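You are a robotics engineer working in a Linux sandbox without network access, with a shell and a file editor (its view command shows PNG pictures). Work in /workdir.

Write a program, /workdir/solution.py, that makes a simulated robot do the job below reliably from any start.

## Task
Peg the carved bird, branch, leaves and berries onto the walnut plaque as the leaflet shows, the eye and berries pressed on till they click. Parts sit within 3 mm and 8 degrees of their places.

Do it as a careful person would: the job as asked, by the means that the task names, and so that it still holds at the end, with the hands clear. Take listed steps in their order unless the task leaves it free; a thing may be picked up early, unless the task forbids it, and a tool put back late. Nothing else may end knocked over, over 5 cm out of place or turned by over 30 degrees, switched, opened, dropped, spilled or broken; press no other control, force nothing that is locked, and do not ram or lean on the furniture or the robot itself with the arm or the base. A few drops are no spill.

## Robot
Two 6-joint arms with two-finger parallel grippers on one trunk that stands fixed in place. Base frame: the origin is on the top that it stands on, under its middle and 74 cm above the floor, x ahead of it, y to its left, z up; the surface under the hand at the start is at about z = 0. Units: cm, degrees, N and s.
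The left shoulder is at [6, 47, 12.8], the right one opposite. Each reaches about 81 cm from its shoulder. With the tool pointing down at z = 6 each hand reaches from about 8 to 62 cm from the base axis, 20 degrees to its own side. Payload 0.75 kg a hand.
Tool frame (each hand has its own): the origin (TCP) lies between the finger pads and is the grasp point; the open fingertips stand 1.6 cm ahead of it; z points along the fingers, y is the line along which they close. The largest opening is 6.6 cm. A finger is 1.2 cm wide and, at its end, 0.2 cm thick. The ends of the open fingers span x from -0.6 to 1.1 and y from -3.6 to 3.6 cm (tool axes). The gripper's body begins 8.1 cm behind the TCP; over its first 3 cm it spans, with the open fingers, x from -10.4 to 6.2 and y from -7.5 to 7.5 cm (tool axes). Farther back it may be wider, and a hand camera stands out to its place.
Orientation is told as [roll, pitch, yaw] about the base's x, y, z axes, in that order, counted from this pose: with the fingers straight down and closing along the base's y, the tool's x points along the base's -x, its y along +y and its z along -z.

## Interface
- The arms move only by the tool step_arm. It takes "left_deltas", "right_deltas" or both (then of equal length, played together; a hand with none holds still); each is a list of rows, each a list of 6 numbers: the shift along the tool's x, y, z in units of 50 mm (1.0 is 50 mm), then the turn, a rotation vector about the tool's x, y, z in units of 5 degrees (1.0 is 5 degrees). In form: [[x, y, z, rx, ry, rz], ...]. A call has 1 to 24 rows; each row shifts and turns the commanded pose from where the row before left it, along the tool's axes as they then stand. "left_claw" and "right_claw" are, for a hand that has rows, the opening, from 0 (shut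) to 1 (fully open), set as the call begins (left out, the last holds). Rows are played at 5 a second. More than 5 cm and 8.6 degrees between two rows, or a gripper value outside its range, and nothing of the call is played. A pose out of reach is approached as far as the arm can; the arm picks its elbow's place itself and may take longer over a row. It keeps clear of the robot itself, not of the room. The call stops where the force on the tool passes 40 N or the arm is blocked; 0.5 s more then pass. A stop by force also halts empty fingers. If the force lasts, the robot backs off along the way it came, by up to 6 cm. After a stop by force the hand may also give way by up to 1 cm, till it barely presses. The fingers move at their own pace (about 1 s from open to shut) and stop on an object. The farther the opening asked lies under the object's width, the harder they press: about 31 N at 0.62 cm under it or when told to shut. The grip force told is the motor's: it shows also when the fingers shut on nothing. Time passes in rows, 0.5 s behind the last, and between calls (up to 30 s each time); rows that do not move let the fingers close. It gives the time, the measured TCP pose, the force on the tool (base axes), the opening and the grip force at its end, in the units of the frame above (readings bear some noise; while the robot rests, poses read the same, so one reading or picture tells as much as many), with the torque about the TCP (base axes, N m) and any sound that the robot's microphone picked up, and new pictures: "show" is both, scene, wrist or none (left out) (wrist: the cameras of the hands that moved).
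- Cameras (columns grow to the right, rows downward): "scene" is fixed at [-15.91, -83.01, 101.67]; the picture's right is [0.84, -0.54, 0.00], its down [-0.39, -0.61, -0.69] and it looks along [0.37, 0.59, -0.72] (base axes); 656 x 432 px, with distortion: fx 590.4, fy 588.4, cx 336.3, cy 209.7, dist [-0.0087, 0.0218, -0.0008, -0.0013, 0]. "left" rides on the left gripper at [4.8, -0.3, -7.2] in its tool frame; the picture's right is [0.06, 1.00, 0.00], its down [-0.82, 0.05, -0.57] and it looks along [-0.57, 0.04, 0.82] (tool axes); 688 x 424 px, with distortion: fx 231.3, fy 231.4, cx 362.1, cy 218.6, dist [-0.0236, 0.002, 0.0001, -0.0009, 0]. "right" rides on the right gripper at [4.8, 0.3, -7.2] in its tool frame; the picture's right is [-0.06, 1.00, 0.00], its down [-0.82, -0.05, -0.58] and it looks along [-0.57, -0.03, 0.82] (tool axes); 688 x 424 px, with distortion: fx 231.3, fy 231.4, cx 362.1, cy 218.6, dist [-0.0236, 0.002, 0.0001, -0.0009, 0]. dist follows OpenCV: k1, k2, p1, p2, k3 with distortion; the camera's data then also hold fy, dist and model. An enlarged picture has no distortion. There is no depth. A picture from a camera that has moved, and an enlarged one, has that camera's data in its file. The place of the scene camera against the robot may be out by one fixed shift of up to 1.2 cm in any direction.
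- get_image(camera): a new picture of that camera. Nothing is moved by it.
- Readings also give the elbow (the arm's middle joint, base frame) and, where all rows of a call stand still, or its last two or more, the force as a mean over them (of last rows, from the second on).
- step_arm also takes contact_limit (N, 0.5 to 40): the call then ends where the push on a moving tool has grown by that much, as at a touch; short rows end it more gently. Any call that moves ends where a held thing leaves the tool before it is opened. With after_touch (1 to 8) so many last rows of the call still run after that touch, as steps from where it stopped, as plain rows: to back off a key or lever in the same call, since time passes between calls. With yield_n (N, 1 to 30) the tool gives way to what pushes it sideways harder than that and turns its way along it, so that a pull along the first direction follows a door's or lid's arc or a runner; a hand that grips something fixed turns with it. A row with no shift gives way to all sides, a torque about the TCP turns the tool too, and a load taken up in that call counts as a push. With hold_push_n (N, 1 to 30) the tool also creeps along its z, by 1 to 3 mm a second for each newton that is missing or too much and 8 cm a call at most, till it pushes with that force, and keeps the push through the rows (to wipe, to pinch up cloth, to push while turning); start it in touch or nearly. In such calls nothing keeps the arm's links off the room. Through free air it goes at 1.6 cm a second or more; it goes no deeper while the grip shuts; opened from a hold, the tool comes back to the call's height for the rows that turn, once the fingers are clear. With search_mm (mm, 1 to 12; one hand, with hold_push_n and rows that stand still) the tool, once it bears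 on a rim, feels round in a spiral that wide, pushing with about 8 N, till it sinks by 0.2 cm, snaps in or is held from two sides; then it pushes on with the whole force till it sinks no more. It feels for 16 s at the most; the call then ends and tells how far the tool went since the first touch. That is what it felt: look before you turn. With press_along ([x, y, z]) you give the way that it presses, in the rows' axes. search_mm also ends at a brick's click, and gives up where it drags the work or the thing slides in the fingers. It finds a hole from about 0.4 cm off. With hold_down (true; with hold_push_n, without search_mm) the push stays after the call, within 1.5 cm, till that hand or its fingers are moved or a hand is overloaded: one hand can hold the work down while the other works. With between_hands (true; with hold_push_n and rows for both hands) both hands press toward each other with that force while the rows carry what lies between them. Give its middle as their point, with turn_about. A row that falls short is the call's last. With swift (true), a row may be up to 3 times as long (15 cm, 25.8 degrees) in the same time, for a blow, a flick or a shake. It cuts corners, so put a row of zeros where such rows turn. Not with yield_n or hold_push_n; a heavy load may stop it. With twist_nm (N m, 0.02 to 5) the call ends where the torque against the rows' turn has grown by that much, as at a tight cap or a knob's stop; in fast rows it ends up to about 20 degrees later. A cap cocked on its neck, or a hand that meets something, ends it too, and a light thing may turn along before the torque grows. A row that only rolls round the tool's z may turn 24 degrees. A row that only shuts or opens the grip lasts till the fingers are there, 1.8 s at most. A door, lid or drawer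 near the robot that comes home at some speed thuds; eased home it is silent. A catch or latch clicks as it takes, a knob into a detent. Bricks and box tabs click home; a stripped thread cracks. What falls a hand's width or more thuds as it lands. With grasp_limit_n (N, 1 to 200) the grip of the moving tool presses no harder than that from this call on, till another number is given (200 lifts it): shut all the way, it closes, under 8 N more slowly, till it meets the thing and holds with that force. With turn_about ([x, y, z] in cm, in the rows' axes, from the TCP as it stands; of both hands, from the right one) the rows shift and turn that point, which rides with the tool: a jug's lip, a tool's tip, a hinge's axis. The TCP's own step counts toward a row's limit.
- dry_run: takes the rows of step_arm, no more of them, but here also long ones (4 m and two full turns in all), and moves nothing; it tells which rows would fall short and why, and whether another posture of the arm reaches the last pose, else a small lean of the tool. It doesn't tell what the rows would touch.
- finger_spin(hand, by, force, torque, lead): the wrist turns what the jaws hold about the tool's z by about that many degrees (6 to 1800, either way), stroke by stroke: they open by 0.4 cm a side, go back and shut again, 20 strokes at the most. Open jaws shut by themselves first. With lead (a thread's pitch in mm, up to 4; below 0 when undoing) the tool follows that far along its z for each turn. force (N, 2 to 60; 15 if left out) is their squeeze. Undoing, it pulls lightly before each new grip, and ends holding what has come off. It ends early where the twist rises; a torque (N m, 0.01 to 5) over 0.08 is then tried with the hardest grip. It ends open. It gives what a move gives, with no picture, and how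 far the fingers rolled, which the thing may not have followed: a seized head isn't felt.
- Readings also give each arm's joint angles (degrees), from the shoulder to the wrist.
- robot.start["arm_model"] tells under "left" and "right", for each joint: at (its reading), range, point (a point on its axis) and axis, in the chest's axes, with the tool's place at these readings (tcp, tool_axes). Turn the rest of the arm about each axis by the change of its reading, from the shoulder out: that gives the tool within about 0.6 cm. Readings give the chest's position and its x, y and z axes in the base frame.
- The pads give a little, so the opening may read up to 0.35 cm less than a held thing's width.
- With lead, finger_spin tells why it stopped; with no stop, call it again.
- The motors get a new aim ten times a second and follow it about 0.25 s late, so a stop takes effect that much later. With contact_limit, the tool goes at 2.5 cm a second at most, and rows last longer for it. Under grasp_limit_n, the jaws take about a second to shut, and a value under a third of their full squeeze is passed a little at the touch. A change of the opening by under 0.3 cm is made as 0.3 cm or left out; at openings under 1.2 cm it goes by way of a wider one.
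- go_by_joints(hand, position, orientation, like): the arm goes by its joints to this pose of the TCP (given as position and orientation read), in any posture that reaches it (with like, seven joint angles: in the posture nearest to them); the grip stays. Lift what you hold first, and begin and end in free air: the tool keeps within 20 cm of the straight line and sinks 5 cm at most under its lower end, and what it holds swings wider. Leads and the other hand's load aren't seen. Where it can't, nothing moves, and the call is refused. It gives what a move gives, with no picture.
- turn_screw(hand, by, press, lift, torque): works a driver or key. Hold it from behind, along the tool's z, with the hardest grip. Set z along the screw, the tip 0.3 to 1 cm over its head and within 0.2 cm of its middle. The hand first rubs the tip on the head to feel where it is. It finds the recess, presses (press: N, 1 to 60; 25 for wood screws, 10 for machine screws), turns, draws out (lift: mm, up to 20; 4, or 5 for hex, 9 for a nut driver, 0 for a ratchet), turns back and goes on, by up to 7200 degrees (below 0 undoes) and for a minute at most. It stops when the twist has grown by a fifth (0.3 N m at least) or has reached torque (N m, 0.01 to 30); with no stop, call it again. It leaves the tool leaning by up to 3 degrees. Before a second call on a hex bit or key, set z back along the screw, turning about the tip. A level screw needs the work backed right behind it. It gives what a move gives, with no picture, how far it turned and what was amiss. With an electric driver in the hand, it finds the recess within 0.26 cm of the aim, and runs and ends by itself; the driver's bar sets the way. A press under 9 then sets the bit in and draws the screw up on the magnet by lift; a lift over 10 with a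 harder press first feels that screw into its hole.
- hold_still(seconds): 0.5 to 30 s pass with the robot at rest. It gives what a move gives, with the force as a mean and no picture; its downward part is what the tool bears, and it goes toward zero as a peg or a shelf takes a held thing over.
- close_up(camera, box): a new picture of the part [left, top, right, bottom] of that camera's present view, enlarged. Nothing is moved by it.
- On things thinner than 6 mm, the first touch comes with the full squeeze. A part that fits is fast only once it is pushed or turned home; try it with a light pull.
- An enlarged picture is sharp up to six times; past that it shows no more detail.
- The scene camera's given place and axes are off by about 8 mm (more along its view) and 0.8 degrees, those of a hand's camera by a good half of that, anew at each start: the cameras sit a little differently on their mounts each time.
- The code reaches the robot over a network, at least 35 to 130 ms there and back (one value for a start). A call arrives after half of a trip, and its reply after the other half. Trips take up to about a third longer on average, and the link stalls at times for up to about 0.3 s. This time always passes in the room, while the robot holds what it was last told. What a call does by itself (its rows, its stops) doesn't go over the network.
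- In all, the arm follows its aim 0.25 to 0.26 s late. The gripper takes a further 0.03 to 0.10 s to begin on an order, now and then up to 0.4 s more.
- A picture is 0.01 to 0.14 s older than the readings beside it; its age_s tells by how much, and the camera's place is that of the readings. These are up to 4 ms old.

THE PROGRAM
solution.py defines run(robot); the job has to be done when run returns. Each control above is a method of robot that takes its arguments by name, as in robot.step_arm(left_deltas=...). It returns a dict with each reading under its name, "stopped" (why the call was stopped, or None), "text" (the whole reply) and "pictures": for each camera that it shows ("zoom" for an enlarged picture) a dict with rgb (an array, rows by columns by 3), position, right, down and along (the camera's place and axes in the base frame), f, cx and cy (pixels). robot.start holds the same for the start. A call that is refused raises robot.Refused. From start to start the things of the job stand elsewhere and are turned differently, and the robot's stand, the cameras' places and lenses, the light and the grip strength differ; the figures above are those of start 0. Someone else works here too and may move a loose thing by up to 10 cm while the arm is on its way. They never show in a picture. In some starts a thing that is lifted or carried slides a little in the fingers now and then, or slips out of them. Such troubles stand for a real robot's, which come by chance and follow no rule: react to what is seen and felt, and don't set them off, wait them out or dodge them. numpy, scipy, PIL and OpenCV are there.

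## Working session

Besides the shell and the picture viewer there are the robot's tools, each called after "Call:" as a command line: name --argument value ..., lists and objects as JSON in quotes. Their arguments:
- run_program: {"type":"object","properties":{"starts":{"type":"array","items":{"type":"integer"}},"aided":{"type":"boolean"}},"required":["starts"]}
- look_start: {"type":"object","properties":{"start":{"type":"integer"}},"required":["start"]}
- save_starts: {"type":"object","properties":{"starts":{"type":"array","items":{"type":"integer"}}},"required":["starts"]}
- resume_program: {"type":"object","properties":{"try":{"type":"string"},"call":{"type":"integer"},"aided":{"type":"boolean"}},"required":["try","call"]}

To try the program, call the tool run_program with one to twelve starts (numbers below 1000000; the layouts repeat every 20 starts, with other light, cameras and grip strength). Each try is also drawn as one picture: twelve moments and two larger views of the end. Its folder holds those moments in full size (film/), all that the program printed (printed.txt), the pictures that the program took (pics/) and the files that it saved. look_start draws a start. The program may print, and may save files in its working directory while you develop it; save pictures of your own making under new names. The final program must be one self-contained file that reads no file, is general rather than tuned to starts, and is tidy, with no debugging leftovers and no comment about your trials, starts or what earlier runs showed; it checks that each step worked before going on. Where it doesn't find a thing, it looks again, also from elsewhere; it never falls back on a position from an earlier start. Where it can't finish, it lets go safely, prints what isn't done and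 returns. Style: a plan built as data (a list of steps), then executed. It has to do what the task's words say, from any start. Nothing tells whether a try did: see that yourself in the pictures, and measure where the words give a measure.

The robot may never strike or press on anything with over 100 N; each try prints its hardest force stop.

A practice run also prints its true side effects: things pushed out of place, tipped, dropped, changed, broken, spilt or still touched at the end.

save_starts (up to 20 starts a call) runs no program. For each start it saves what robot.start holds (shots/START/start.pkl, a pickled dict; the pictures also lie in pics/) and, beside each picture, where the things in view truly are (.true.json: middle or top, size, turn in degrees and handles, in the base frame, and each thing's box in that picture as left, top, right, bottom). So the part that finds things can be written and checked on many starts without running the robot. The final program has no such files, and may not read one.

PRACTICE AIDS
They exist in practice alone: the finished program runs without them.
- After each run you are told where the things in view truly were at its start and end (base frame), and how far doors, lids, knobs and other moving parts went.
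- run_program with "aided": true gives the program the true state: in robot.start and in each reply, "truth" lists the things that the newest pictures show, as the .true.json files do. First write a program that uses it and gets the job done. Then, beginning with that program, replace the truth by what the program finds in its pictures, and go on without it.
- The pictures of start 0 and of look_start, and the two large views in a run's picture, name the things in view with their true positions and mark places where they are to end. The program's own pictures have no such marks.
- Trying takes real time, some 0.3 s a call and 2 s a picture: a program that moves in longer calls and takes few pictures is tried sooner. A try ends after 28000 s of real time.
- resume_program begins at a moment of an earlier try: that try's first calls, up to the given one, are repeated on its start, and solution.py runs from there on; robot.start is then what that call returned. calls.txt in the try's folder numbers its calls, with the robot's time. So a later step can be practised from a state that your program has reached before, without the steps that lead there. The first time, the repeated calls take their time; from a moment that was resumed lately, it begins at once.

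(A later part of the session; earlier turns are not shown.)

View /workdir/pics/m.png

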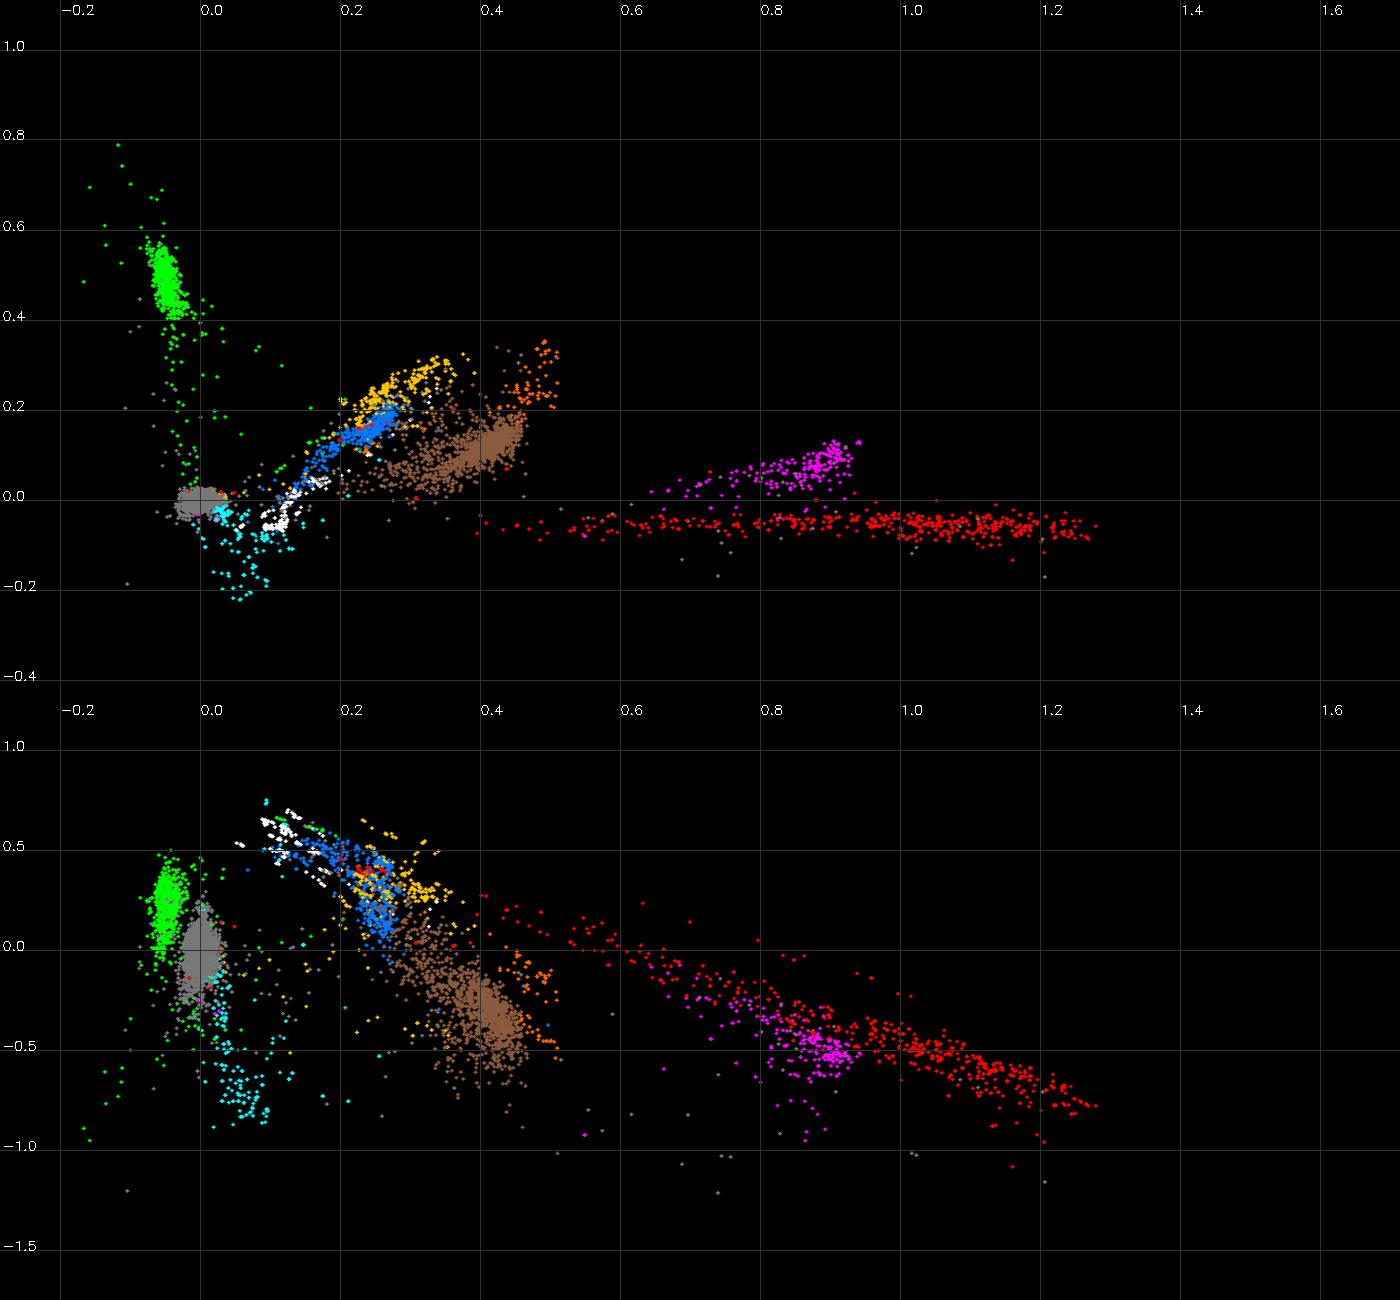

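```bash
cd /workdir && ls && wc -l src/* && cat build.sh && cat src/10_geometry.py src/20_plaque_data.py
```

```text
__pycache__
an1.py
an2.py
an3.py
an4.py
ba1.pkl
ba1.py
ba2.py
ba3.pkl
ba3.py
ba4.py
build.sh
cal.pkl
dev.py
dev_base.py
devtools.py
e1.py
e2.py
e3.py
e4.py
e5.py
exp.py
fing.py
kin.py
mont.py
pics
prep7.py
runs
shots
shp.py
shp1.pkl
shp1.py
shp2.pkl
shp2.py
shp3.py
shp4.py
solution.py
src
start0
summ.py
t.py
vis0.py
   88 src/10_geometry.py
   26 src/20_plaque_data.py
  166 src/30_view.py
   41 src/35_fingers.py
   70 src/40_shape.py
   70 src/50_arm.py
  108 src/55_servo.py
   59 src/60_calibration.py
  628 total
#!/bin/bash
# build.sh [extra files] : concatenates src into solution.py
cd /workdir; cat src/*.py "$@" > solution.py
"""Peg the carved bird, branch, leaves and berries onto the walnut plaque.

Lengths are in cm.  A pose is a 4 x 4 matrix; a twist is a shift followed by a rotation vector.
"""
from dataclasses import dataclass, field

import cv2
import numpy as np
from scipy.ndimage import gaussian_filter1d
from scipy.optimize import least_squares
from scipy.spatial.transform import Rotation

DEG = np.pi / 180
UP = np.array([0.0, 0.0, 1.0])


class Setback(Exception):
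    """A step did not work this time."""


# ------------------------------------------------------------------------------------ geometry

def turn(vector):
    return cv2.Rodrigues(np.asarray(vector, float))[0]


def turn_vector(rotation):
    return Rotation.from_matrix(rotation).as_rotvec()


def pose(rotation=None, position=(0, 0, 0)):
    result = np.eye(4)
    if rotation is not None:
        result[:3, :3] = rotation
    result[:3, 3] = position
    return result


def flat_pose(x, y, z, yaw):
    return pose(turn([0, 0, yaw]), (x, y, z))


def shift(x, y, z):
    return pose(None, (x, y, z))


def inv(T):
    return pose(T[:3, :3].T, -T[:3, :3].T @ T[:3, 3])


def twist(T):
    return np.r_[T[:3, 3], turn_vector(T[:3, :3])]


def from_twist(x):
    return pose(turn(x[3:]), x[:3])


def apply(T, points):
    return np.asarray(points, float) @ T[:3, :3].T + T[:3, 3]


def unit(v):
    v = np.asarray(v, float)
    return v / (np.linalg.norm(v, axis=-1, keepdims=True) + 1e-12)


def yaw_of(T):
    return np.arctan2(T[1, 0] - T[0, 1], T[0, 0] + T[1, 1])


def tilt_of(T):
    return np.arccos(np.clip(T[2, 2], -1, 1))


def wrap(angle):
    return (angle + np.pi) % (2 * np.pi) - np.pi


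def lift(xy, z):
    """Plane points as points in space at height z."""
    xy = np.asarray(xy, float)
    return np.concatenate([xy, np.broadcast_to(z, xy.shape[:-1])[..., None]], -1)


def hand_pose(position, yaw=0.0, pitch=0.0):
    """A tool pose with the fingers down; a positive pitch swings the camera side up."""
    return pose(turn([0, 0, yaw]) @ turn([0, pitch, 0]) @ np.diag([-1.0, 1, -1]), position)


# ----------------------------------------------------------------------------------- the plaque
# Plaque frame: origin in the middle of its face, x to the right and y upward as in the leaflet.

PLAQUE_TOP = 3.0
LEAF_INLAY = np.array([(2.455, 0), (1.15, -0.81), (-0.245, -1.157), (-1.55, -0.905), (-2.455, 0),
                       (-1.55, 0.905), (-0.245, 1.157), (1.15, 0.81)])
LEAF_PLACES = [(-8.475, 5.085, 130), (-8.092, 0.048, 160), (6.236, 5.46, 49.8), (9.461, 1.021, 10),
               (9.232, -5.032, -35.1)]
INLAYS = {
    "branch": [(-11.272, -4.169), (-6.022, -2.67), (-1.626, -2.078), (-0.133, -2.08), (0.166, -3.801),
               (-1.633, -3.798), (-5.865, -4.296), (-10.87, -5.584)],
    "tail": [(0.369, -1.931), (2.076, -1.934), (4.277, -6.612), (2.874, -6.911), (1.481, -6.61)],
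    "body": [(-4.113, 6.145), (-2.955, 6.691), (-2.105, 7.334), (-1.204, 7.445), (-0.548, 7.178),
             (-0.161, 6.573), (0.2, 4.937), (0.262, 4.656), (1.125, 3.473), (1.828, 2.302), (2.2, 1.124), (2.297, 0.003),
             (2.228, -1.198), (2.008, -1.662), (1.185, -1.446), (0.393, -1.517), (-0.674, -1.713),
             (-1.596, -1.111), (-2.551, -0.224), (-2.963, 0.642), (-3.348, 1.614), (-3.581, 3.026),
             (-3.546, 4.22), (-3.376, 5.304)],
    **{f"leaf {i + 1}": apply(flat_pose(x, y, 0, yaw * DEG), lift(LEAF_INLAY, 0))[:, :2]
       for i, (x, y, yaw) in enumerate(LEAF_PLACES)},
}
TWIGS = [[(-6.902, 3.175), (-5.828, 1.218), (-5.748, -0.746), (-5.238, -2.363)],
         [(-4.45, -4.217), (-5.043, -6.179)],
         [(4.701, 3.595), (4.397, 2.004), (4.701, -0.41), (5.399, -2.201), (7.235, -3.633)],
         [(2.779, -1.205), (7.022, 0.607)]]
```

```bash
cd /workdir && cat src/30_view.py src/35_fingers.py src/40_shape.py
```

```text
# -------------------------------------------------------------------------------------- pictures

class View:
    """An undistorted picture with the camera's pose as the robot reads it."""

    def __init__(self, picture):
        self.rgb = picture["rgb"].astype(np.float32)
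        self.f = picture["f"]
        self.centre = np.array([picture["cx"], picture["cy"]])
        axes = np.array([picture["right"], picture["down"], picture["along"]]).T
        self.read = pose(Rotation.from_matrix(axes).as_matrix(), picture["position"])
        self.camera = self.read
        self.hidden = np.zeros(self.rgb.shape[:2], np.uint8)

    def project(self, points):
        """Pixels of points that are given in the camera's frame."""
        return points[..., :2] / np.maximum(points[..., 2:], 0.5) * self.f + self.centre

    def ground(self, pixels, z):
        """Where the rays through these pixels meet the level z."""
        rays = lift((np.asarray(pixels) - self.centre) / self.f, 1.0) @ self.camera[:3, :3].T
        return self.camera[:3, 3] + rays * (z - self.camera[2, 3]) / np.minimum(rays[..., 2:], -1e-3)

    def shows(self, pixels, mask=None, margin=3):
        height, width = self.hidden.shape
        inside = ((pixels > margin) & (pixels < [width - 1 - margin, height - 1 - margin])).all(-1)
        column, row = np.moveaxis(np.where(inside[..., None], pixels + 0.5, 0).astype(int), -1, 0)
        return inside & ((self.hidden if mask is None else mask)[row, column] == 0)


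def sample(image, pixels):
    pixels = pixels.astype(np.float32)
    return cv2.remap(image, pixels[..., 0], pixels[..., 1], cv2.INTER_CUBIC, borderMode=cv2.BORDER_REPLICATE)


def peak(profiles, score):
    """The best-scoring local maximum of each profile: its place in samples and its score."""
    inner = profiles[:, 1:-1]
    score = np.where((inner >= profiles[:, :-2]) & (inner >= profiles[:, 2:]), score[:, 1:-1], -1)
    rows, best = np.arange(len(profiles)), score.argmax(1) + 1
    before, at, after = (profiles[rows, best + k] for k in (-1, 0, 1))
    return best + np.clip(0.5 * (before - after) / (before - 2 * at + after - 1e-9), -0.5, 0.5), score.max(1)


def image_normals(view, T, points, tangents):
    pixels = view.project(apply(T, points))
    along = unit(view.project(apply(T, points + 0.01 * tangents)) - pixels)
    return pixels, along[:, ::-1] * [1, -1]


@dataclass
class Matches:
    """Model points, and for each the line in the picture on which it was found."""
    points: np.ndarray
    pixels: np.ndarray
    normals: np.ndarray
    sigmas: np.ndarray

    @staticmethod
    def join(groups):
        return Matches(*(np.concatenate([getattr(g, name) for g in groups])
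                         for name in ("points", "pixels", "normals", "sigmas")))

    def errors(self, view, T):
        return ((self.pixels - view.project(apply(T, self.points))) * self.normals).sum(1)


def solve_pose(view, T, matches, prior, prior_weight, scale):
    """Robust least squares for a model's pose in the camera's frame; gives it with its information."""
    for _ in range(4):
        X = apply(T, matches.points)
        slope = np.c_[matches.normals, -(matches.normals * X[:, :2]).sum(1) / X[:, 2]] * view.f / X[:, 2:]
        slope = slope @ T[:3, :3]
        J = np.c_[slope, np.cross(matches.points, slope)]
        errors = matches.errors(view, T)
        weights = 1 / (matches.sigmas ** 2 * (1 + (errors / scale) ** 2) ** 2 * max(scale, 1) ** 2)
        information = J.T @ (J * weights[:, None])
        pull = J.T @ (weights * errors) + prior_weight @ twist(inv(T) @ prior)
        T = T @ from_twist(np.linalg.solve(information + prior_weight, pull))
    return T, information


def pose_weight(position, tilt, yaw=None):
    """Information matrix of a pose that is known to within these amounts."""
    return np.diag(1 / np.r_[np.broadcast_to(position, 3), tilt, tilt, yaw or tilt] ** 2)


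# ------------------------------------------------------------------------------ seeing the plaque

def plaque_lines(covered=()):
    """Start, end and width of each inlaid line that no part lies on."""
    lines = [(a, b, 0.2) for twig in TWIGS for a, b in zip(twig, twig[1:])]
    for name, outline in INLAYS.items():
        if name not in covered:
            lines += [(a, b, 0.07) for a, b in zip(outline, np.roll(outline, -1, 0))]
    return [(np.array(a), np.array(b), width) for a, b, width in lines]


def line_samples(lines, step=0.2):
    rows = []
    for a, b, width in lines:
        length = np.linalg.norm(b - a)
        rows += [(*(a + (b - a) * t / length), 0, *unit(b - a), 0, width) for t in np.arange(0.15, length - 0.15, step)]
    rows = np.array(rows)
    return rows[:, :3], rows[:, 3:6], rows[:, 6]


def match_lines(view, T, samples, reach, mask=None):
    """Look for the bright inlay within reach of each sample; also tells how many samples were in view."""
    points, tangents, widths = samples
    seen = view.shows(view.project(apply(T, points)), mask, 6) & (apply(T, points)[:, 2] > 1)
    points, tangents, widths = points[seen], tangents[seen], widths[seen]
    if not len(points):
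        return Matches(points, np.zeros((0, 2)), np.zeros((0, 2)), widths), 0
    across = np.cross(UP, tangents)
    offsets = np.arange(-reach - 0.26, reach + 0.27, 0.02)
    strip = points[:, None] + across[:, None] * offsets[:, None]
    light = sum(sample(view.rgb[..., 1], view.project(apply(T, strip + k * tangents[:, None])))
                for k in (-0.06, 0, 0.06))
    light = np.log(np.maximum(light, 0) + 20)
    narrow, broad = (gaussian_filter1d(light, sigma, axis=1) for sigma in (1.5, 3))
    middle = np.where(widths[:, None] < 0.1, narrow, broad)[:, 12:-12]
    place, contrast = peak(middle, middle - np.maximum(narrow[:, :-24], narrow[:, 24:]))
    found = points + across * (offsets[12] + 0.02 * place)[:, None]
    pixels, normals = image_normals(view, T, found, tangents)
    good = contrast > 0.2
    return Matches(points[good], pixels[good], normals[good], np.full(good.sum(), 0.7)), len(points)


def search_plaque(view, around, span, yaws):
    """Template search for the inlay pattern in the levelled picture; gives a score and the plaque's pose."""
    scale = 8
    steps = np.arange(-span * scale, span * scale) / scale
    grid = lift(np.stack(np.meshgrid(steps + around[0], steps + around[1]), -1), PLAQUE_TOP)
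    X = apply(inv(view.camera), grid)
    pixels = view.project(X)
    light = np.log(view.rgb[..., 1] + 10)
    ridges = np.minimum(cv2.morphologyEx(light, cv2.MORPH_TOPHAT, np.ones((9, 9))), 0.4)
    ridges = sample(cv2.GaussianBlur(ridges, (0, 0), 1), pixels) * (view.shows(pixels) & (X[..., 2] > 1))
    ridges = cv2.GaussianBlur(ridges.astype(np.float32), (0, 0), 1.2)
    ridges -= cv2.GaussianBlur(ridges, (0, 0), 4)
    half, best = 13 * scale, (-np.inf,)
    for yaw in yaws:
        for size in (0.94, 1.0, 1.06):
            template = np.zeros((2 * half + 1,) * 2, np.float32)
            for a, b, _ in plaque_lines():
                ends = apply(flat_pose(0, 0, 0, yaw), lift([a, b], 0))[:, :2] * size * scale + half
                cv2.line(template, *map(tuple, np.rint(ends * 16).astype(int)), 1, 1, cv2.LINE_8, 4)
            template = cv2.GaussianBlur(template, (0, 0), 1)
            _, score, _, corner = cv2.minMaxLoc(cv2.matchTemplate(ridges, template / template.sum(), cv2.TM_CCORR))
            best = max(best, (score, yaw, size, corner))
    score, yaw, size, corner = best
    centre = lift((np.array(corner) + half) / scale - span + around[:2], PLAQUE_TOP)
    eye = view.camera[:3, 3]
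    return score, flat_pose(*(eye + (centre - eye) / size), yaw)


def fit_plaque(view, T, weight, reaches=(0.6, 0.5, 0.35, 0.2, 0.12, 0.1)):
    """Refine the bare plaque's pose in the camera's frame; gives it, its information and the share of lines found."""
    samples, prior = line_samples(plaque_lines()), T
    for reach in reaches:
        matches, count = match_lines(view, T, samples, reach)
        T, information = solve_pose(view, T, matches, prior, weight, max(1, 0.5 * reach * view.f / T[2, 3]))
    return T, information, (abs(matches.errors(view, T)) < 1).sum() / max(count, 100)


# ----------------------------------------------------------------------------- seeing the fingers
# One finger's outline as its own camera sees it, in the tool's frame, y counted from its pad.

FINGER = np.array([(1.273, 1.137, -0.5), (0.858, 0.159, 1.655), (0.858, 0, 1.655), (-0.147, 0, 1.66),
                   (-0.926, 0.217, -0.5)])
FINGERTIP = np.array([0.355, 0, 1.655])


def finger_outlines(outline, opening):
    return [((outline + [0, opening / 2, 0]) * [1, side, 1])[::side] for side in (1, -1)]


def finger_mask(view, T, opening):
    outline = FINGER.copy()
    outline[[0, 4]] += 2.8 * (FINGER[[0, 4]] - FINGER[[1, 3]])
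    mask = np.zeros_like(view.hidden)
    for corners in finger_outlines(outline, opening):
        cv2.fillPoly(mask, [np.rint(view.project(apply(T, corners))).astype(np.int32)], 1)
    size = 2 * int(1.5 + view.f / 200) + 1
    return cv2.dilate(mask, np.ones((size, size), np.uint8))


def fit_fingers(view, T, opening):
    """Refine the tool's pose in the camera's frame; gives it and the share of the outline found."""
    edges = [(a + (b - a) * t, unit(b - a)) for corners in finger_outlines(FINGER, opening)
             for a, b in zip(corners, corners[1:]) if np.linalg.norm(b - a) > 0.5 for t in np.linspace(0.1, 0.9, 12)]
    points, tangents = map(np.array, zip(*edges))
    prior, light = T, view.rgb.mean(2)
    for reach in (70, 50, 30, 15, 8, 4, 3):
        pixels, normals = image_normals(view, T, points, tangents)
        offsets = np.arange(-reach - 4, reach + 4.1, 0.5)
        profiles = sample(light, pixels[:, None] + normals[:, None] * offsets[:, None])
        fall = -gaussian_filter1d(profiles, 2, axis=1, order=1)
        place, contrast = peak(fall, fall / (gaussian_filter1d(profiles, 2, axis=1) + 10))
        pixels = pixels + normals * (offsets[0] + 0.5 * place)[:, None]
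        good = (contrast > 0.04) & view.shows(pixels, np.zeros_like(view.hidden))
        matches = Matches(points[good], pixels[good], normals[good], np.full(good.sum(), 1.5))
        T, _ = solve_pose(view, T, matches, prior, pose_weight(0.6, 0.2 * DEG), max(1, reach / 2))
    return T, (abs(matches.errors(view, T)) < 1.5).sum() / len(points)


# ------------------------------------------------------------------------------- seeing the parts

class Shape:
    """A solid made of stacked rings (counter-clockwise, lowest first), with samples along its edges."""

    def __init__(self, rings, rounded=False):
        self.rings = rings
        self.corners = rings.reshape(-1, 3)
        index = np.arange(len(self.corners)).reshape(rings.shape[:2])
        beside = np.roll(index, -1, 1)
        self.quads = np.stack([index[:-1], beside[:-1], beside[1:], index[1:]], -1).reshape(-1, 4)
        a, b, c, d = self.corners[self.quads.T]
        walls = unit(np.cross(c - a, d - b)).reshape(len(rings) - 1, -1, 3)
        level = np.broadcast_to(UP, walls[:1].shape)
        faces = np.concatenate([-level, walls, level])
        starts, ends = np.r_[index, index[:-1]].ravel(), np.r_[beside, index[1:]].ravel()
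        pairs = np.stack([np.r_[faces[:-1], np.roll(walls, 1, 1)], np.r_[faces[1:], walls]], 2).reshape(-1, 2, 3)
        spans = self.corners[ends] - self.corners[starts]
        step = np.clip(np.ptp(self.corners, axis=0).max() / 40, 0.07, 0.16)
        counts = np.maximum(np.rint(np.linalg.norm(spans, axis=1) / step).astype(int), 1)
        edge = np.repeat(np.arange(len(counts)), counts)
        along = np.concatenate([(np.arange(count) + 0.5) / count for count in counts])
        self.points = self.corners[starts][edge] + spans[edge] * along[:, None]
        self.tangents, self.faces = unit(spans)[edge], pairs[edge]
        self.sharp = (self.faces[:, 0] * self.faces[:, 1]).sum(1) < 0.8
        if rounded:
            self.sharp &= np.maximum(starts, ends)[edge] < index[-1, 0]
        self.dev = starts[edge], ends[edge], along  #DEV

    def mask(self, view, T):
        pixels = np.rint(view.project(apply(T, self.corners)) * 16).astype(np.int32)
        mask = np.zeros_like(view.hidden)
        for quad in pixels[self.quads]:
            cv2.fillConvexPoly(mask, quad, 1, shift=4)
        for cap in pixels.reshape(len(self.rings), -1, 2)[[0, -1]]:
            cv2.fillPoly(mask, [cap], 1, shift=4)
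        return mask

    def edges(self, view, T):
        """The samples on the outline and on creases in view: index, pixel, outward normal, is on the outline."""
        front = (self.faces * unit(inv(T)[:3, 3] - self.points)[:, None]).sum(2)
        outline = front.prod(1) < 0
        chosen = np.flatnonzero(outline | (self.sharp & (front.min(1) > 0.15)))
        points, outline = self.points[chosen], outline[chosen]
        pixels, normals = image_normals(view, T, points, self.tangents[chosen])
        outward = view.project(apply(T, points + 0.01 * self.faces[chosen].sum(1))) - pixels
        normals *= np.sign((outward * normals).sum(1))[:, None]
        seen = view.shows(pixels) & (~outline | view.shows(pixels + 2 * normals, self.mask(view, T), 0))
        return chosen[seen], pixels[seen], normals[seen], outline[seen]


def carving(polygon, wall, rise=0.25):
    """A flat part with upright walls and a rounded top; its outline cuts the polygon's blunt corners."""
    polygon = np.array(polygon, float)[::-1]
    outline = []
    for before, corner, after in zip(np.roll(polygon, 1, 0), polygon, np.roll(polygon, -1, 0)):
        blunt = unit(corner - before) @ unit(after - corner) > 0.45
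        outline += [corner + (before - corner) / 4, corner + (after - corner) / 4] if blunt else [corner]
    inward = unit(np.roll(outline, -1, 0) - outline)[:, ::-1] * [-1, 1]
    before = np.roll(inward, 1, 0)
    mitre = (inward + before) / (1 + (inward * before).sum(1, keepdims=True))
    return Shape(np.array([lift(outline, 0), lift(outline, wall), lift(outline + 0.25 * mitre, wall + rise)]), True)


def bead(profile):
    """A turned part, from its radius at each height."""
    angles = np.arange(28) * 2 * np.pi / 28
    return Shape(np.array([lift(radius * np.c_[np.cos(angles), np.sin(angles)], z) for radius, z in profile]))
```

```bash
cd /workdir && cat src/50_arm.py src/55_servo.py src/60_calibration.py
```

```text
# -------------------------------------------------------------------------------------- the arms

JOINTS = [0, 1, 3, 4, 5, 6]


class Chain:
    """Forward and inverse kinematics of an arm, as its motors read it."""

    def __init__(self, start, side):
        model, chest = start["arm_model"][side], [0, 0, start["chest position"][2]]
        self.zero = np.radians(model["at"])[JOINTS]
        self.limits = np.radians(model["range"])[JOINTS]
        self.points = np.array(model["point"])[JOINTS] + chest
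        self.axes = unit(np.array(model["axis"])[JOINTS])
        self.tool = pose(Rotation.from_matrix(np.transpose(model["tool_axes"])).as_matrix(), np.add(model["tcp"], chest))
        self.upright = self.frames(np.zeros(6))

    def frames(self, q):
        """The tool's pose, and each joint's axis and a point on it."""
        R, p, axes, points = np.eye(3), np.zeros(3), [], []
        for axis, point, angle in zip(self.axes, self.points, q - self.zero):
            axes.append(R @ axis)
            points.append(R @ point + p)
            R = R @ turn(axis * angle)
            p = points[-1] - R @ point
        return pose(R, p) @ self.tool, np.array(axes), np.array(points)

    def forward(self, q):
        return self.frames(q)[0]

    def jacobian(self, q):
        T, axes, points = self.frames(q)
        return T, np.r_[np.cross(axes, T[:3, 3] - points).T, axes.T]

    def inverse(self, goal, q):
        """The joints next to q that give this pose, or None."""
        q = np.array(q, float)
        for _ in range(30):
            T, J = self.jacobian(q)
            error = np.r_[goal[:3, 3] - T[:3, 3], turn_vector(goal[:3, :3] @ T[:3, :3].T)]
            if abs(error).max() < 1e-5:
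                return q
            step = np.linalg.solve(J.T @ J + 1e-6 * np.eye(6), J.T @ error)
            q += step / max(1, abs(step).max() / 0.5)
        return None

    def solve(self, goal):
        """The joints for this pose with the elbow up, in closed form; None where it is out of easy reach."""
        tool, axes, (_, shoulder, elbow, _, wrist, _) = self.upright
        upper, lower = np.linalg.norm(elbow - shoulder), np.linalg.norm(wrist - elbow)
        x, y, z = goal[:3, 3] - goal[:3, 2] * (tool[2, 3] - wrist[2]) - shoulder
        span = np.sqrt(x * x + y * y + z * z)
        if not 0.3 < span / (upper + lower) < 0.985:
            return None
        waist, slope = np.arctan2(y, x), np.arccos(z / span)
        first = slope - np.arccos((upper ** 2 + span ** 2 - lower ** 2) / (2 * upper * span))
        first -= np.arcsin((elbow[0] - shoulder[0]) / upper)
        second = slope + np.arccos((lower ** 2 + span ** 2 - upper ** 2) / (2 * lower * span))
        R = (turn([0, 0, waist]) @ turn([0, second, 0])).T @ goal[:3, :3]
        q = np.array([waist, first, second - first, np.arctan2(R[1, 2], R[0, 2]), np.arccos(R[2, 2]),
                      np.arctan2(R[2, 1], -R[2, 0])]) * np.sign(axes.sum(1))
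        inside = (q > self.limits[:, 0] + 8 * DEG) & (q < self.limits[:, 1] - 8 * DEG)
        return q if inside.all() and q[4] > 12 * DEG else None


def read_tool(reply, side):
    rotation = Rotation.from_euler("xyz", reply[side + "_orientation"], degrees=True).as_matrix()
    return pose(rotation @ np.diag([-1.0, 1, -1]), reply[side + "_position"])


# How far each joint's aim lies from its angle while it turns down and while it turns up.
LAG = np.radians([[-0.17, -1.45, -0.8, -0.35, -0.1, -0.35], [0.17, 0.78, 0.4, 0.35, 0.5, 0.35]])
STILL = [0.0] * 6
ROW_UNITS = np.repeat([5, 5 * DEG], 3)


class Arm:
    """One arm with its camera.  Poses are true ones: the readings corrected by self.errors."""

    def __init__(self, robot, side):
        self.robot, self.side, self.sign = robot, side, 1 if side == "left" else -1
        self.chain = Chain(robot.start, side)
        self.lens = robot.start["pictures"][side]
        self.mount = inv(read_tool(robot.start, side)) @ View(self.lens).read
        self.fingers = inv(self.mount)
        self.errors = np.zeros(15)
        self.note(robot.start)
        self.aim = self.q + LAG.mean(0)

    def note(self, reply):
        self.reply = reply
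        angles = np.radians(reply[self.side + "_joint angles"])[JOINTS]
        q = self.chain.inverse(read_tool(reply, self.side), angles)
        self.q = angles if q is None else q
        self.opening = reply[self.side + "_gripper_width"]

    def camera_at(self, q, errors):
        return shift(*errors[6:9]) @ self.chain.forward(q + errors[:6]) @ self.mount @ from_twist(errors[9:])

    def tool_at(self, q):
        return self.camera_at(q, self.errors) @ self.fingers

    @property
    def tool(self):
        return self.tool_at(self.q)

    @property
    def camera(self):
        return self.camera_at(self.q, self.errors)

    def joints_for(self, tool):
        """The joint readings that bring the tool to this pose, or None where it is out of reach."""
        goal = shift(*-self.errors[6:9]) @ tool @ inv(self.mount @ from_twist(self.errors[9:]) @ self.fingers)
        q = self.chain.solve(goal)
        return None if q is None else q - self.errors[:6]

    def rows_between(self, start, end, stride):
        """Rows for step_arm that lead the aim from these joint angles to those, each joint at an even pace."""
        count = 1
        while True:
            poses = [self.chain.forward(aim) for aim in np.linspace(start, end, count + 1)]
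            steps = np.array([twist(inv(a) @ b) for a, b in zip(poses, poses[1:])])
            excess = (np.linalg.norm(steps.reshape(-1, 2, 3), axis=2) / [stride, 8 * DEG]).max()
            if excess <= 1:
                return (steps / ROW_UNITS).tolist()
            count = int(count * excess) + 1

    def play(self, aims, stride=4.0, **options):
        """Lead the motors' aim through these joint angles; gives the reason of a stop, if any."""
        rows = [row for a, b in zip([self.aim, *aims], aims) for row in self.rows_between(a, b, stride)] + [STILL]
        for first in range(0, len(rows), 24):
            self.note(self.robot.step_arm(**{self.side + "_deltas": rows[first:first + 24]}, **options))
            if self.reply["stopped"]:
                self.aim = self.q + LAG.mean(0)
                return self.reply["stopped"]
        self.aim = aims[-1]
        return None

    def travel(self, q, **options):
        return self.play([q + np.where(q > self.q, LAG[1], LAG[0])], **options)

    def go(self, tool, **options):
        return self.travel(self.joints_for(tool), **options)

    def park(self):
        self.go(hand_pose([26, 32 * self.sign, 22]))

    def fit_fingers(self):
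        """Find out where the fingers stand before the camera."""
        tips = np.concatenate(finger_outlines(FINGER, self.opening))
        fingers, share = fit_fingers(self.look(apply(self.tool, tips), 0.8), self.fingers, self.opening)
        print('fingers',share,np.round(twist(inv(self.fingers)@fingers),3))  #DEV
        if share > 0.5:
            self.fingers = fingers

    def look(self, points=None, margin=0.0):
        """An enlarged picture of the part of the view that holds these points."""
        camera = self.camera_at(self.q, self.errors)
        height, width = self.lens["rgb"].shape[:2]
        box = np.array([60, 0, width - 28, height - 64])
        if points is not None:
            X = apply(inv(camera), points)
            depth = np.maximum(X[:, 2:], 1)
            pixels = X[:, :2] / depth * self.lens["f"] + [self.lens["cx"], self.lens["cy"]]
            spare = margin * self.lens["f"] / depth
            low, high = (pixels - spare).min(0), (pixels + spare).max(0)
            size = np.array([width, height])
            half = size / 2 * np.clip(((high - low) / size).max(), 1 / 6, 1)
            middle = np.clip((low + high) / 2, half, size - half)
            box = np.r_[middle - half, middle + half]
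        reply = self.robot.close_up(camera=self.side, box=np.rint(box).astype(int).tolist())
        view = View(reply["pictures"]["zoom"])
        view.camera, view.q = camera, self.q
        view.hidden = finger_mask(view, self.fingers, self.opening)
        keep(self,view,reply)  #DEV
        return view


# ------------------------------------------------------------------------------------ calibration

# Spread of an arm's errors: six joint offsets, the shift of its foot, the twist of its camera's mount.
ERROR_SPREAD = np.r_[np.radians([0.5, 0.2, 0.2, 2, 2, 3]), 0.5, 0.2, 0.1, 0.3, 0.35, 0.6, np.radians([0.25] * 3)]
# Hand poses for looking at the plaque: shift from its middle, yaw and pitch, for the left hand.
PLAQUE_LOOKS = [(0, 3, 12, 0, 0), (0, 4, 9, -90, 0), (0, 4, 9, -170, 0), (-4, 8, 9, -60, -30), (-3, 10, 7, -70, 25),
                (-2, 6, 9, 70, 15), (-3, 3, 9, -10, -25)]


def adjust(arms, plaque, sightings):
    """Fit the arms' errors and the plaque's place to the sightings; gives the plaque's pose."""
    def residuals(x):
        place = flat_pose(x[0], x[1], PLAQUE_TOP, x[2])
        errors = dict(zip(arms, x[3:].reshape(-1, 15) * ERROR_SPREAD))
        return np.concatenate([x[3:]] + [
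            whiten @ twist(inv(arm.camera_at(q, errors[arm]) @ seen) @ place) for arm, q, seen, whiten in sightings])

    start = np.concatenate([[*plaque[:2, 3], yaw_of(plaque)]] + [arm.errors / ERROR_SPREAD for arm in arms])
    x = least_squares(residuals, start, loss="soft_l1", f_scale=3, max_nfev=15).x
    for arm, errors in zip(arms, x[3:].reshape(-1, 15)):
        arm.errors = errors * ERROR_SPREAD
    return flat_pose(x[0], x[1], PLAQUE_TOP, x[2])


def sight_plaque(arm, around, span, yaws):
    """The plaque's pose in the camera's frame and its information, or None."""
    view = arm.look()
    _, rough = search_plaque(view, around, span, yaws)
    seen, information, share = fit_plaque(view, inv(view.camera) @ rough, pose_weight(2, 6 * DEG))
    return (seen, information) if share > 0.5 else None


def calibrate(arms):
    """Find the plaque, and learn from views of it how far each arm's readings are off."""
    for arm in arms:
        arm.fit_fingers()
        arm.park()
    plaque, sightings = None, []
    for arm in arms:
        for x, y, z, yaw, pitch in PLAQUE_LOOKS:
            middle = np.array([32, 0, PLAQUE_TOP]) if plaque is None else plaque[:3, 3]
            arm.go(hand_pose(middle + [x, y * arm.sign, z], yaw * arm.sign * DEG, pitch * DEG))
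            if plaque is None:
                sighting = sight_plaque(arm, middle[:2], 26, np.radians(np.arange(0, 360, 3)))
            else:
                sighting = sight_plaque(arm, middle[:2], 18, yaw_of(plaque) + np.radians(np.arange(-12, 13, 2)))
            if sighting:
                seen, information = sighting
                spread = np.linalg.inv(information) + np.linalg.inv(pose_weight(0.03, 0.1 * DEG))
                sightings.append((arm, arm.q, seen, np.linalg.inv(np.linalg.cholesky(spread))))
                plaque = adjust(arms, arm.camera @ seen if plaque is None else plaque, sightings)
        arm.park()
        if sum(sighting[0] is arm for sighting in sightings) < 4:
            raise Setback("the plaque was not seen")
    for arm,q,seen,w in sightings*VERBOSE: print(arm.side,np.round(twist(inv(arm.camera_at(q,arm.errors)@seen)@plaque)/np.repeat([1,DEG],3),2))  #DEV
    if VERBOSE: print(np.round(plaque[:2,3],2),yaw_of(plaque)/DEG,[np.round(a.errors/ERROR_SPREAD,1) for a in arms])  #DEV
    return plaque
```

```bash
cd /workdir && cat devtools.py dev.py shp.py e4.py
```

```text
import pickle
SHOTS=[];TAG=['']
def keep(arm,view,reply):
    p=dict(reply['pictures']['zoom']);p['rgb']=cv2.imencode('.png',p['rgb'][...,::-1])[1]
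    p.update(tag=TAG[0],hand=arm.side,camera=view.camera,fingers=arm.fingers,opening=arm.opening,truth=reply.get('truth'),q=arm.q,extra=dict(EXTRA))
    SHOTS.append(p)
EXTRA={}
def dump(robot,**k): pickle.dump((SHOTS,dict({k:v for k,v in robot.start.items() if k!='pictures'},**k)),open('shots.pkl','wb'))
VERBOSE=0
import glob,pickle,sys,time
for _f in sorted(glob.glob('/workdir/src/*.py')): exec(compile(open(_f).read(),_f,'exec'))
from scipy.optimize import least_squares
np.set_printoptions(precision=3,suppress=True,linewidth=200)
PLQ=flat_pose(32.7,0,3.0,-90*DEG)
def mkview(s):
    p=dict(s);p['rgb']=cv2.imdecode(s['rgb'],1)[...,::-1];v=View(p);v.s=s;v.tag=s.get('tag');v.hand=s.get('hand')
    if 'camera' in s: v.camera=s['camera'];v.hidden=finger_mask(v,s['fingers'],s['opening'])
    return v
def load(run,start='*'):
    shots,st=pickle.load(open(glob.glob(f'/workdir/runs/{run:03d}_start{start}/shots.pkl')[0],'rb'))
    return [mkview(s) for s in shots],st
def bgr(v): return np.ascontiguousarray(v.rgb[...,::-1].astype('u1'))
def mont(ims,cols,w=None,out='/workdir/pics/m.png'):
    if w: ims=[cv2.resize(i,(w,int(i.shape[0]*w/i.shape[1])),interpolation=cv2.INTER_AREA) for i in ims]
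    h=max(i.shape[0] for i in ims);w=max(i.shape[1] for i in ims)
    ims=[np.pad(i,((0,h-i.shape[0]),(0,w-i.shape[1]),(0,0))) for i in ims]
    while len(ims)%cols: ims.append(ims[0]*0)
    cv2.imwrite(out,np.vstack([np.hstack(ims[r:r+cols]) for r in range(0,len(ims),cols)]))
def dots(im,px,c=(0,255,255),k=1,r=1):
    for u in px:
        if np.isfinite(u).all() and abs(u).max()<5000: cv2.circle(im,tuple(np.rint(((u+.5)*k-.5)*16).astype(int)),int(r*16),c,-1,cv2.LINE_AA,4)
def locate(v):
    sc,P=search_plaque(v,[32.7,0],16,np.radians(np.arange(-102,-77,2)))
    T,info,sh=fit_plaque(v,inv(v.camera)@P,pose_weight(2,6*DEG));v.camera=PLQ@inv(T);return sh
from dev import *
from scipy.sparse import lil_matrix
def feat(v):
    if not hasattr(v,'ft'):
        L=np.log(v.rgb+12);v.ft=np.dstack([L.mean(2)*.5,(L[...,0]-L[...,1])*1.5,(L[...,2]-(L[...,0]+L[...,1])/2)*1.2]).astype('f4')
    return v.ft
def gmatch(v,sh,T,reach):
    ix,u,n,out=sh.edges(v,T);off=np.arange(-reach-3,reach+3.1,.5);t=n[:,::-1]*[1,-1]
    g=sum(sample(feat(v),u[:,None]+k*t[:,None]+n[:,None]*off[:,None]) for k in(-2,0,2))/3
    d=np.linalg.norm(gaussian_filter1d(g,2,axis=1,order=1),axis=2)*10
    pl,s=peak(d,d*np.exp(-.5*(off/(reach+1))**2));p=u+n*(off[0]+.5*pl)[:,None];ok=(s>.1)&v.shows(p)
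    return ix[ok],Matches(sh.points[ix[ok]],p[ok],n[ok],np.where(out[ok],1.,1.5)*np.clip(.3/s[ok],.7,2))
def bundle(views,T0,build,x,reg,reaches=(.25,.15,.08,.05,.03),tilt=.3):
    n=len(views);y=np.zeros((n+1,6));m=len(x)
    def Tof(y,i): return from_twist(y[i+1])@inv(views[i].camera)@T0@from_twist(y[0])
    for reach in reaches:
        sh=build(x);ms=[gmatch(v,sh,Tof(y,i),max(2,reach*v.f/Tof(y,i)[2,3])) for i,v in enumerate(views)]
        a,b,t=sh.dev;sc=max(1,reach*15)
        def f(z):
            c=build(z[:m]).corners;P=c[a]+(c[b]-c[a])*t[:,None];yy=z[m:].reshape(-1,6);o=[]
            for i,(v,(ix,M)) in enumerate(zip(views,ms)):
                e=((M.pixels-v.project(apply(Tof(yy,i),P[ix])))*M.normals).sum(1)/M.sigmas/sc
                o.append(np.r_[np.sign(e)*np.sqrt(np.log1p(e*e))*.5,yy[i+1]/np.repeat([.04,.15*DEG],3)])
            return np.concatenate(o+[yy[0]/[1,1,.03,tilt*DEG,tilt*DEG,10*DEG],reg(z[:m])])
        z=np.r_[x,y.ravel()];ln=[len(ix)+6 for ix,_ in ms];sp=lil_matrix((len(f(z)),len(z)));sp[:,:m+6]=1
        for i in range(n): sp[sum(ln[:i]):sum(ln[:i+1]),m+6+6*i:m+12+6*i]=1
        from scipy.optimize._numdiff import approx_derivative,group_columns
        gr=group_columns(sp.tocsc())
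        for it in range(5):
            J=approx_derivative(f,z,method='2-point',abs_step=1e-5,sparsity=(sp.tocsc(),gr)).toarray();z=z-np.linalg.solve(J.T@J+1e-3*np.eye(len(z)),J.T@f(z))
        x=z[:m];y=z[m:].reshape(-1,6)
    sh=build(x);Ts=[Tof(y,i) for i in range(n)]
    e=np.concatenate([gmatch(v,sh,T,2)[1].errors(v,T) for v,T in zip(views,Ts)]);print('res',np.percentile(abs(e),[50,80]),'part',y[0],'cam sd',y[1:].std(0))
    return x,Ts,T0@from_twist(y[0])
def show(views,Ts,sh,cols=3,w=520):
    ims=[]
    for v,T in zip(views,Ts):
        im=bgr(v);ix,u,n,out=sh.edges(v,T);dots(im,u[out]);dots(im,u[~out],(255,255,0));ims.append(im)
    return ims
def truth_of(views,name,near=None):
    c=[t for v in views for t in v.s['truth'] if t['name']==name]
    if near is not None: c.sort(key=lambda t:np.linalg.norm(np.subtract(t['centre'][:2],near)))
    return c[0]
def eye_pose(a,target,dist,yaw,pitch,high):
    """tool pose such that target appears above the fingertips in the picture"""
    T=hand_pose([0,0,0],yaw,pitch);T[:3,3]=target-T[:3,:3]@np.array([high,0,dist]);return T
def orbit(a,target,half,tag,pitches=(-30,0,25),n=6,dist=5):
    TAG[0]=tag
    for i,pitch in enumerate(pitches):
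        rad=np.arctan2(target[1]-47*a.sign,target[0]-6)
        ys=np.linspace(-160,160,n)[::(1 if i%2 else -1)]+(i-1)*10
        for y in ys:
            T=eye_pose(a,target,dist+(2 if pitch<-20 else 0),rad+y*DEG,pitch*DEG,0)
            if a.joints_for(T) is None: continue
            a.go(T);a.look([target],half)
    a.go(shift(0,0,10)@a.tool) if a.joints_for(shift(0,0,10)@a.tool) is not None else None

def run(robot):
    arms=L,R=[Arm(robot,s) for s in('left','right')]
    TAG[0]='cal';P=calibrate(arms)
    TAG[0]='hand'
    R.go(hand_pose([28,-22,16],90*DEG,-50*DEG))
    for yaw in(0,-90,-179,-135):
        L.go(hand_pose([28,18,12],yaw*DEG));EXTRA['other']=L.tool;R.look([apply(L.tool,[0,0,-8])],17)
    EXTRA.clear();L.park();R.park()
    tr={}
    for s in SHOTS:
        for t in s['truth']: tr[t['name']]=t
    for t in robot.start['truth']: tr[t['name']]=t
    for name,half,tag,n in[('carved bird body',5.5,'body',6),('carved tail',3.2,'tail',5),('eye bead',1,'eye',3),('carved wing',3.2,'wing',5)]:
        c=np.array(tr[name]['centre']);print(tag,c)
        L.go(hand_pose(c*[.9,1,0]+[0,0,15]));orbit(L,c,half,tag,n=n,dist=7);L.park()
    dump(robot,plaque=P)
```

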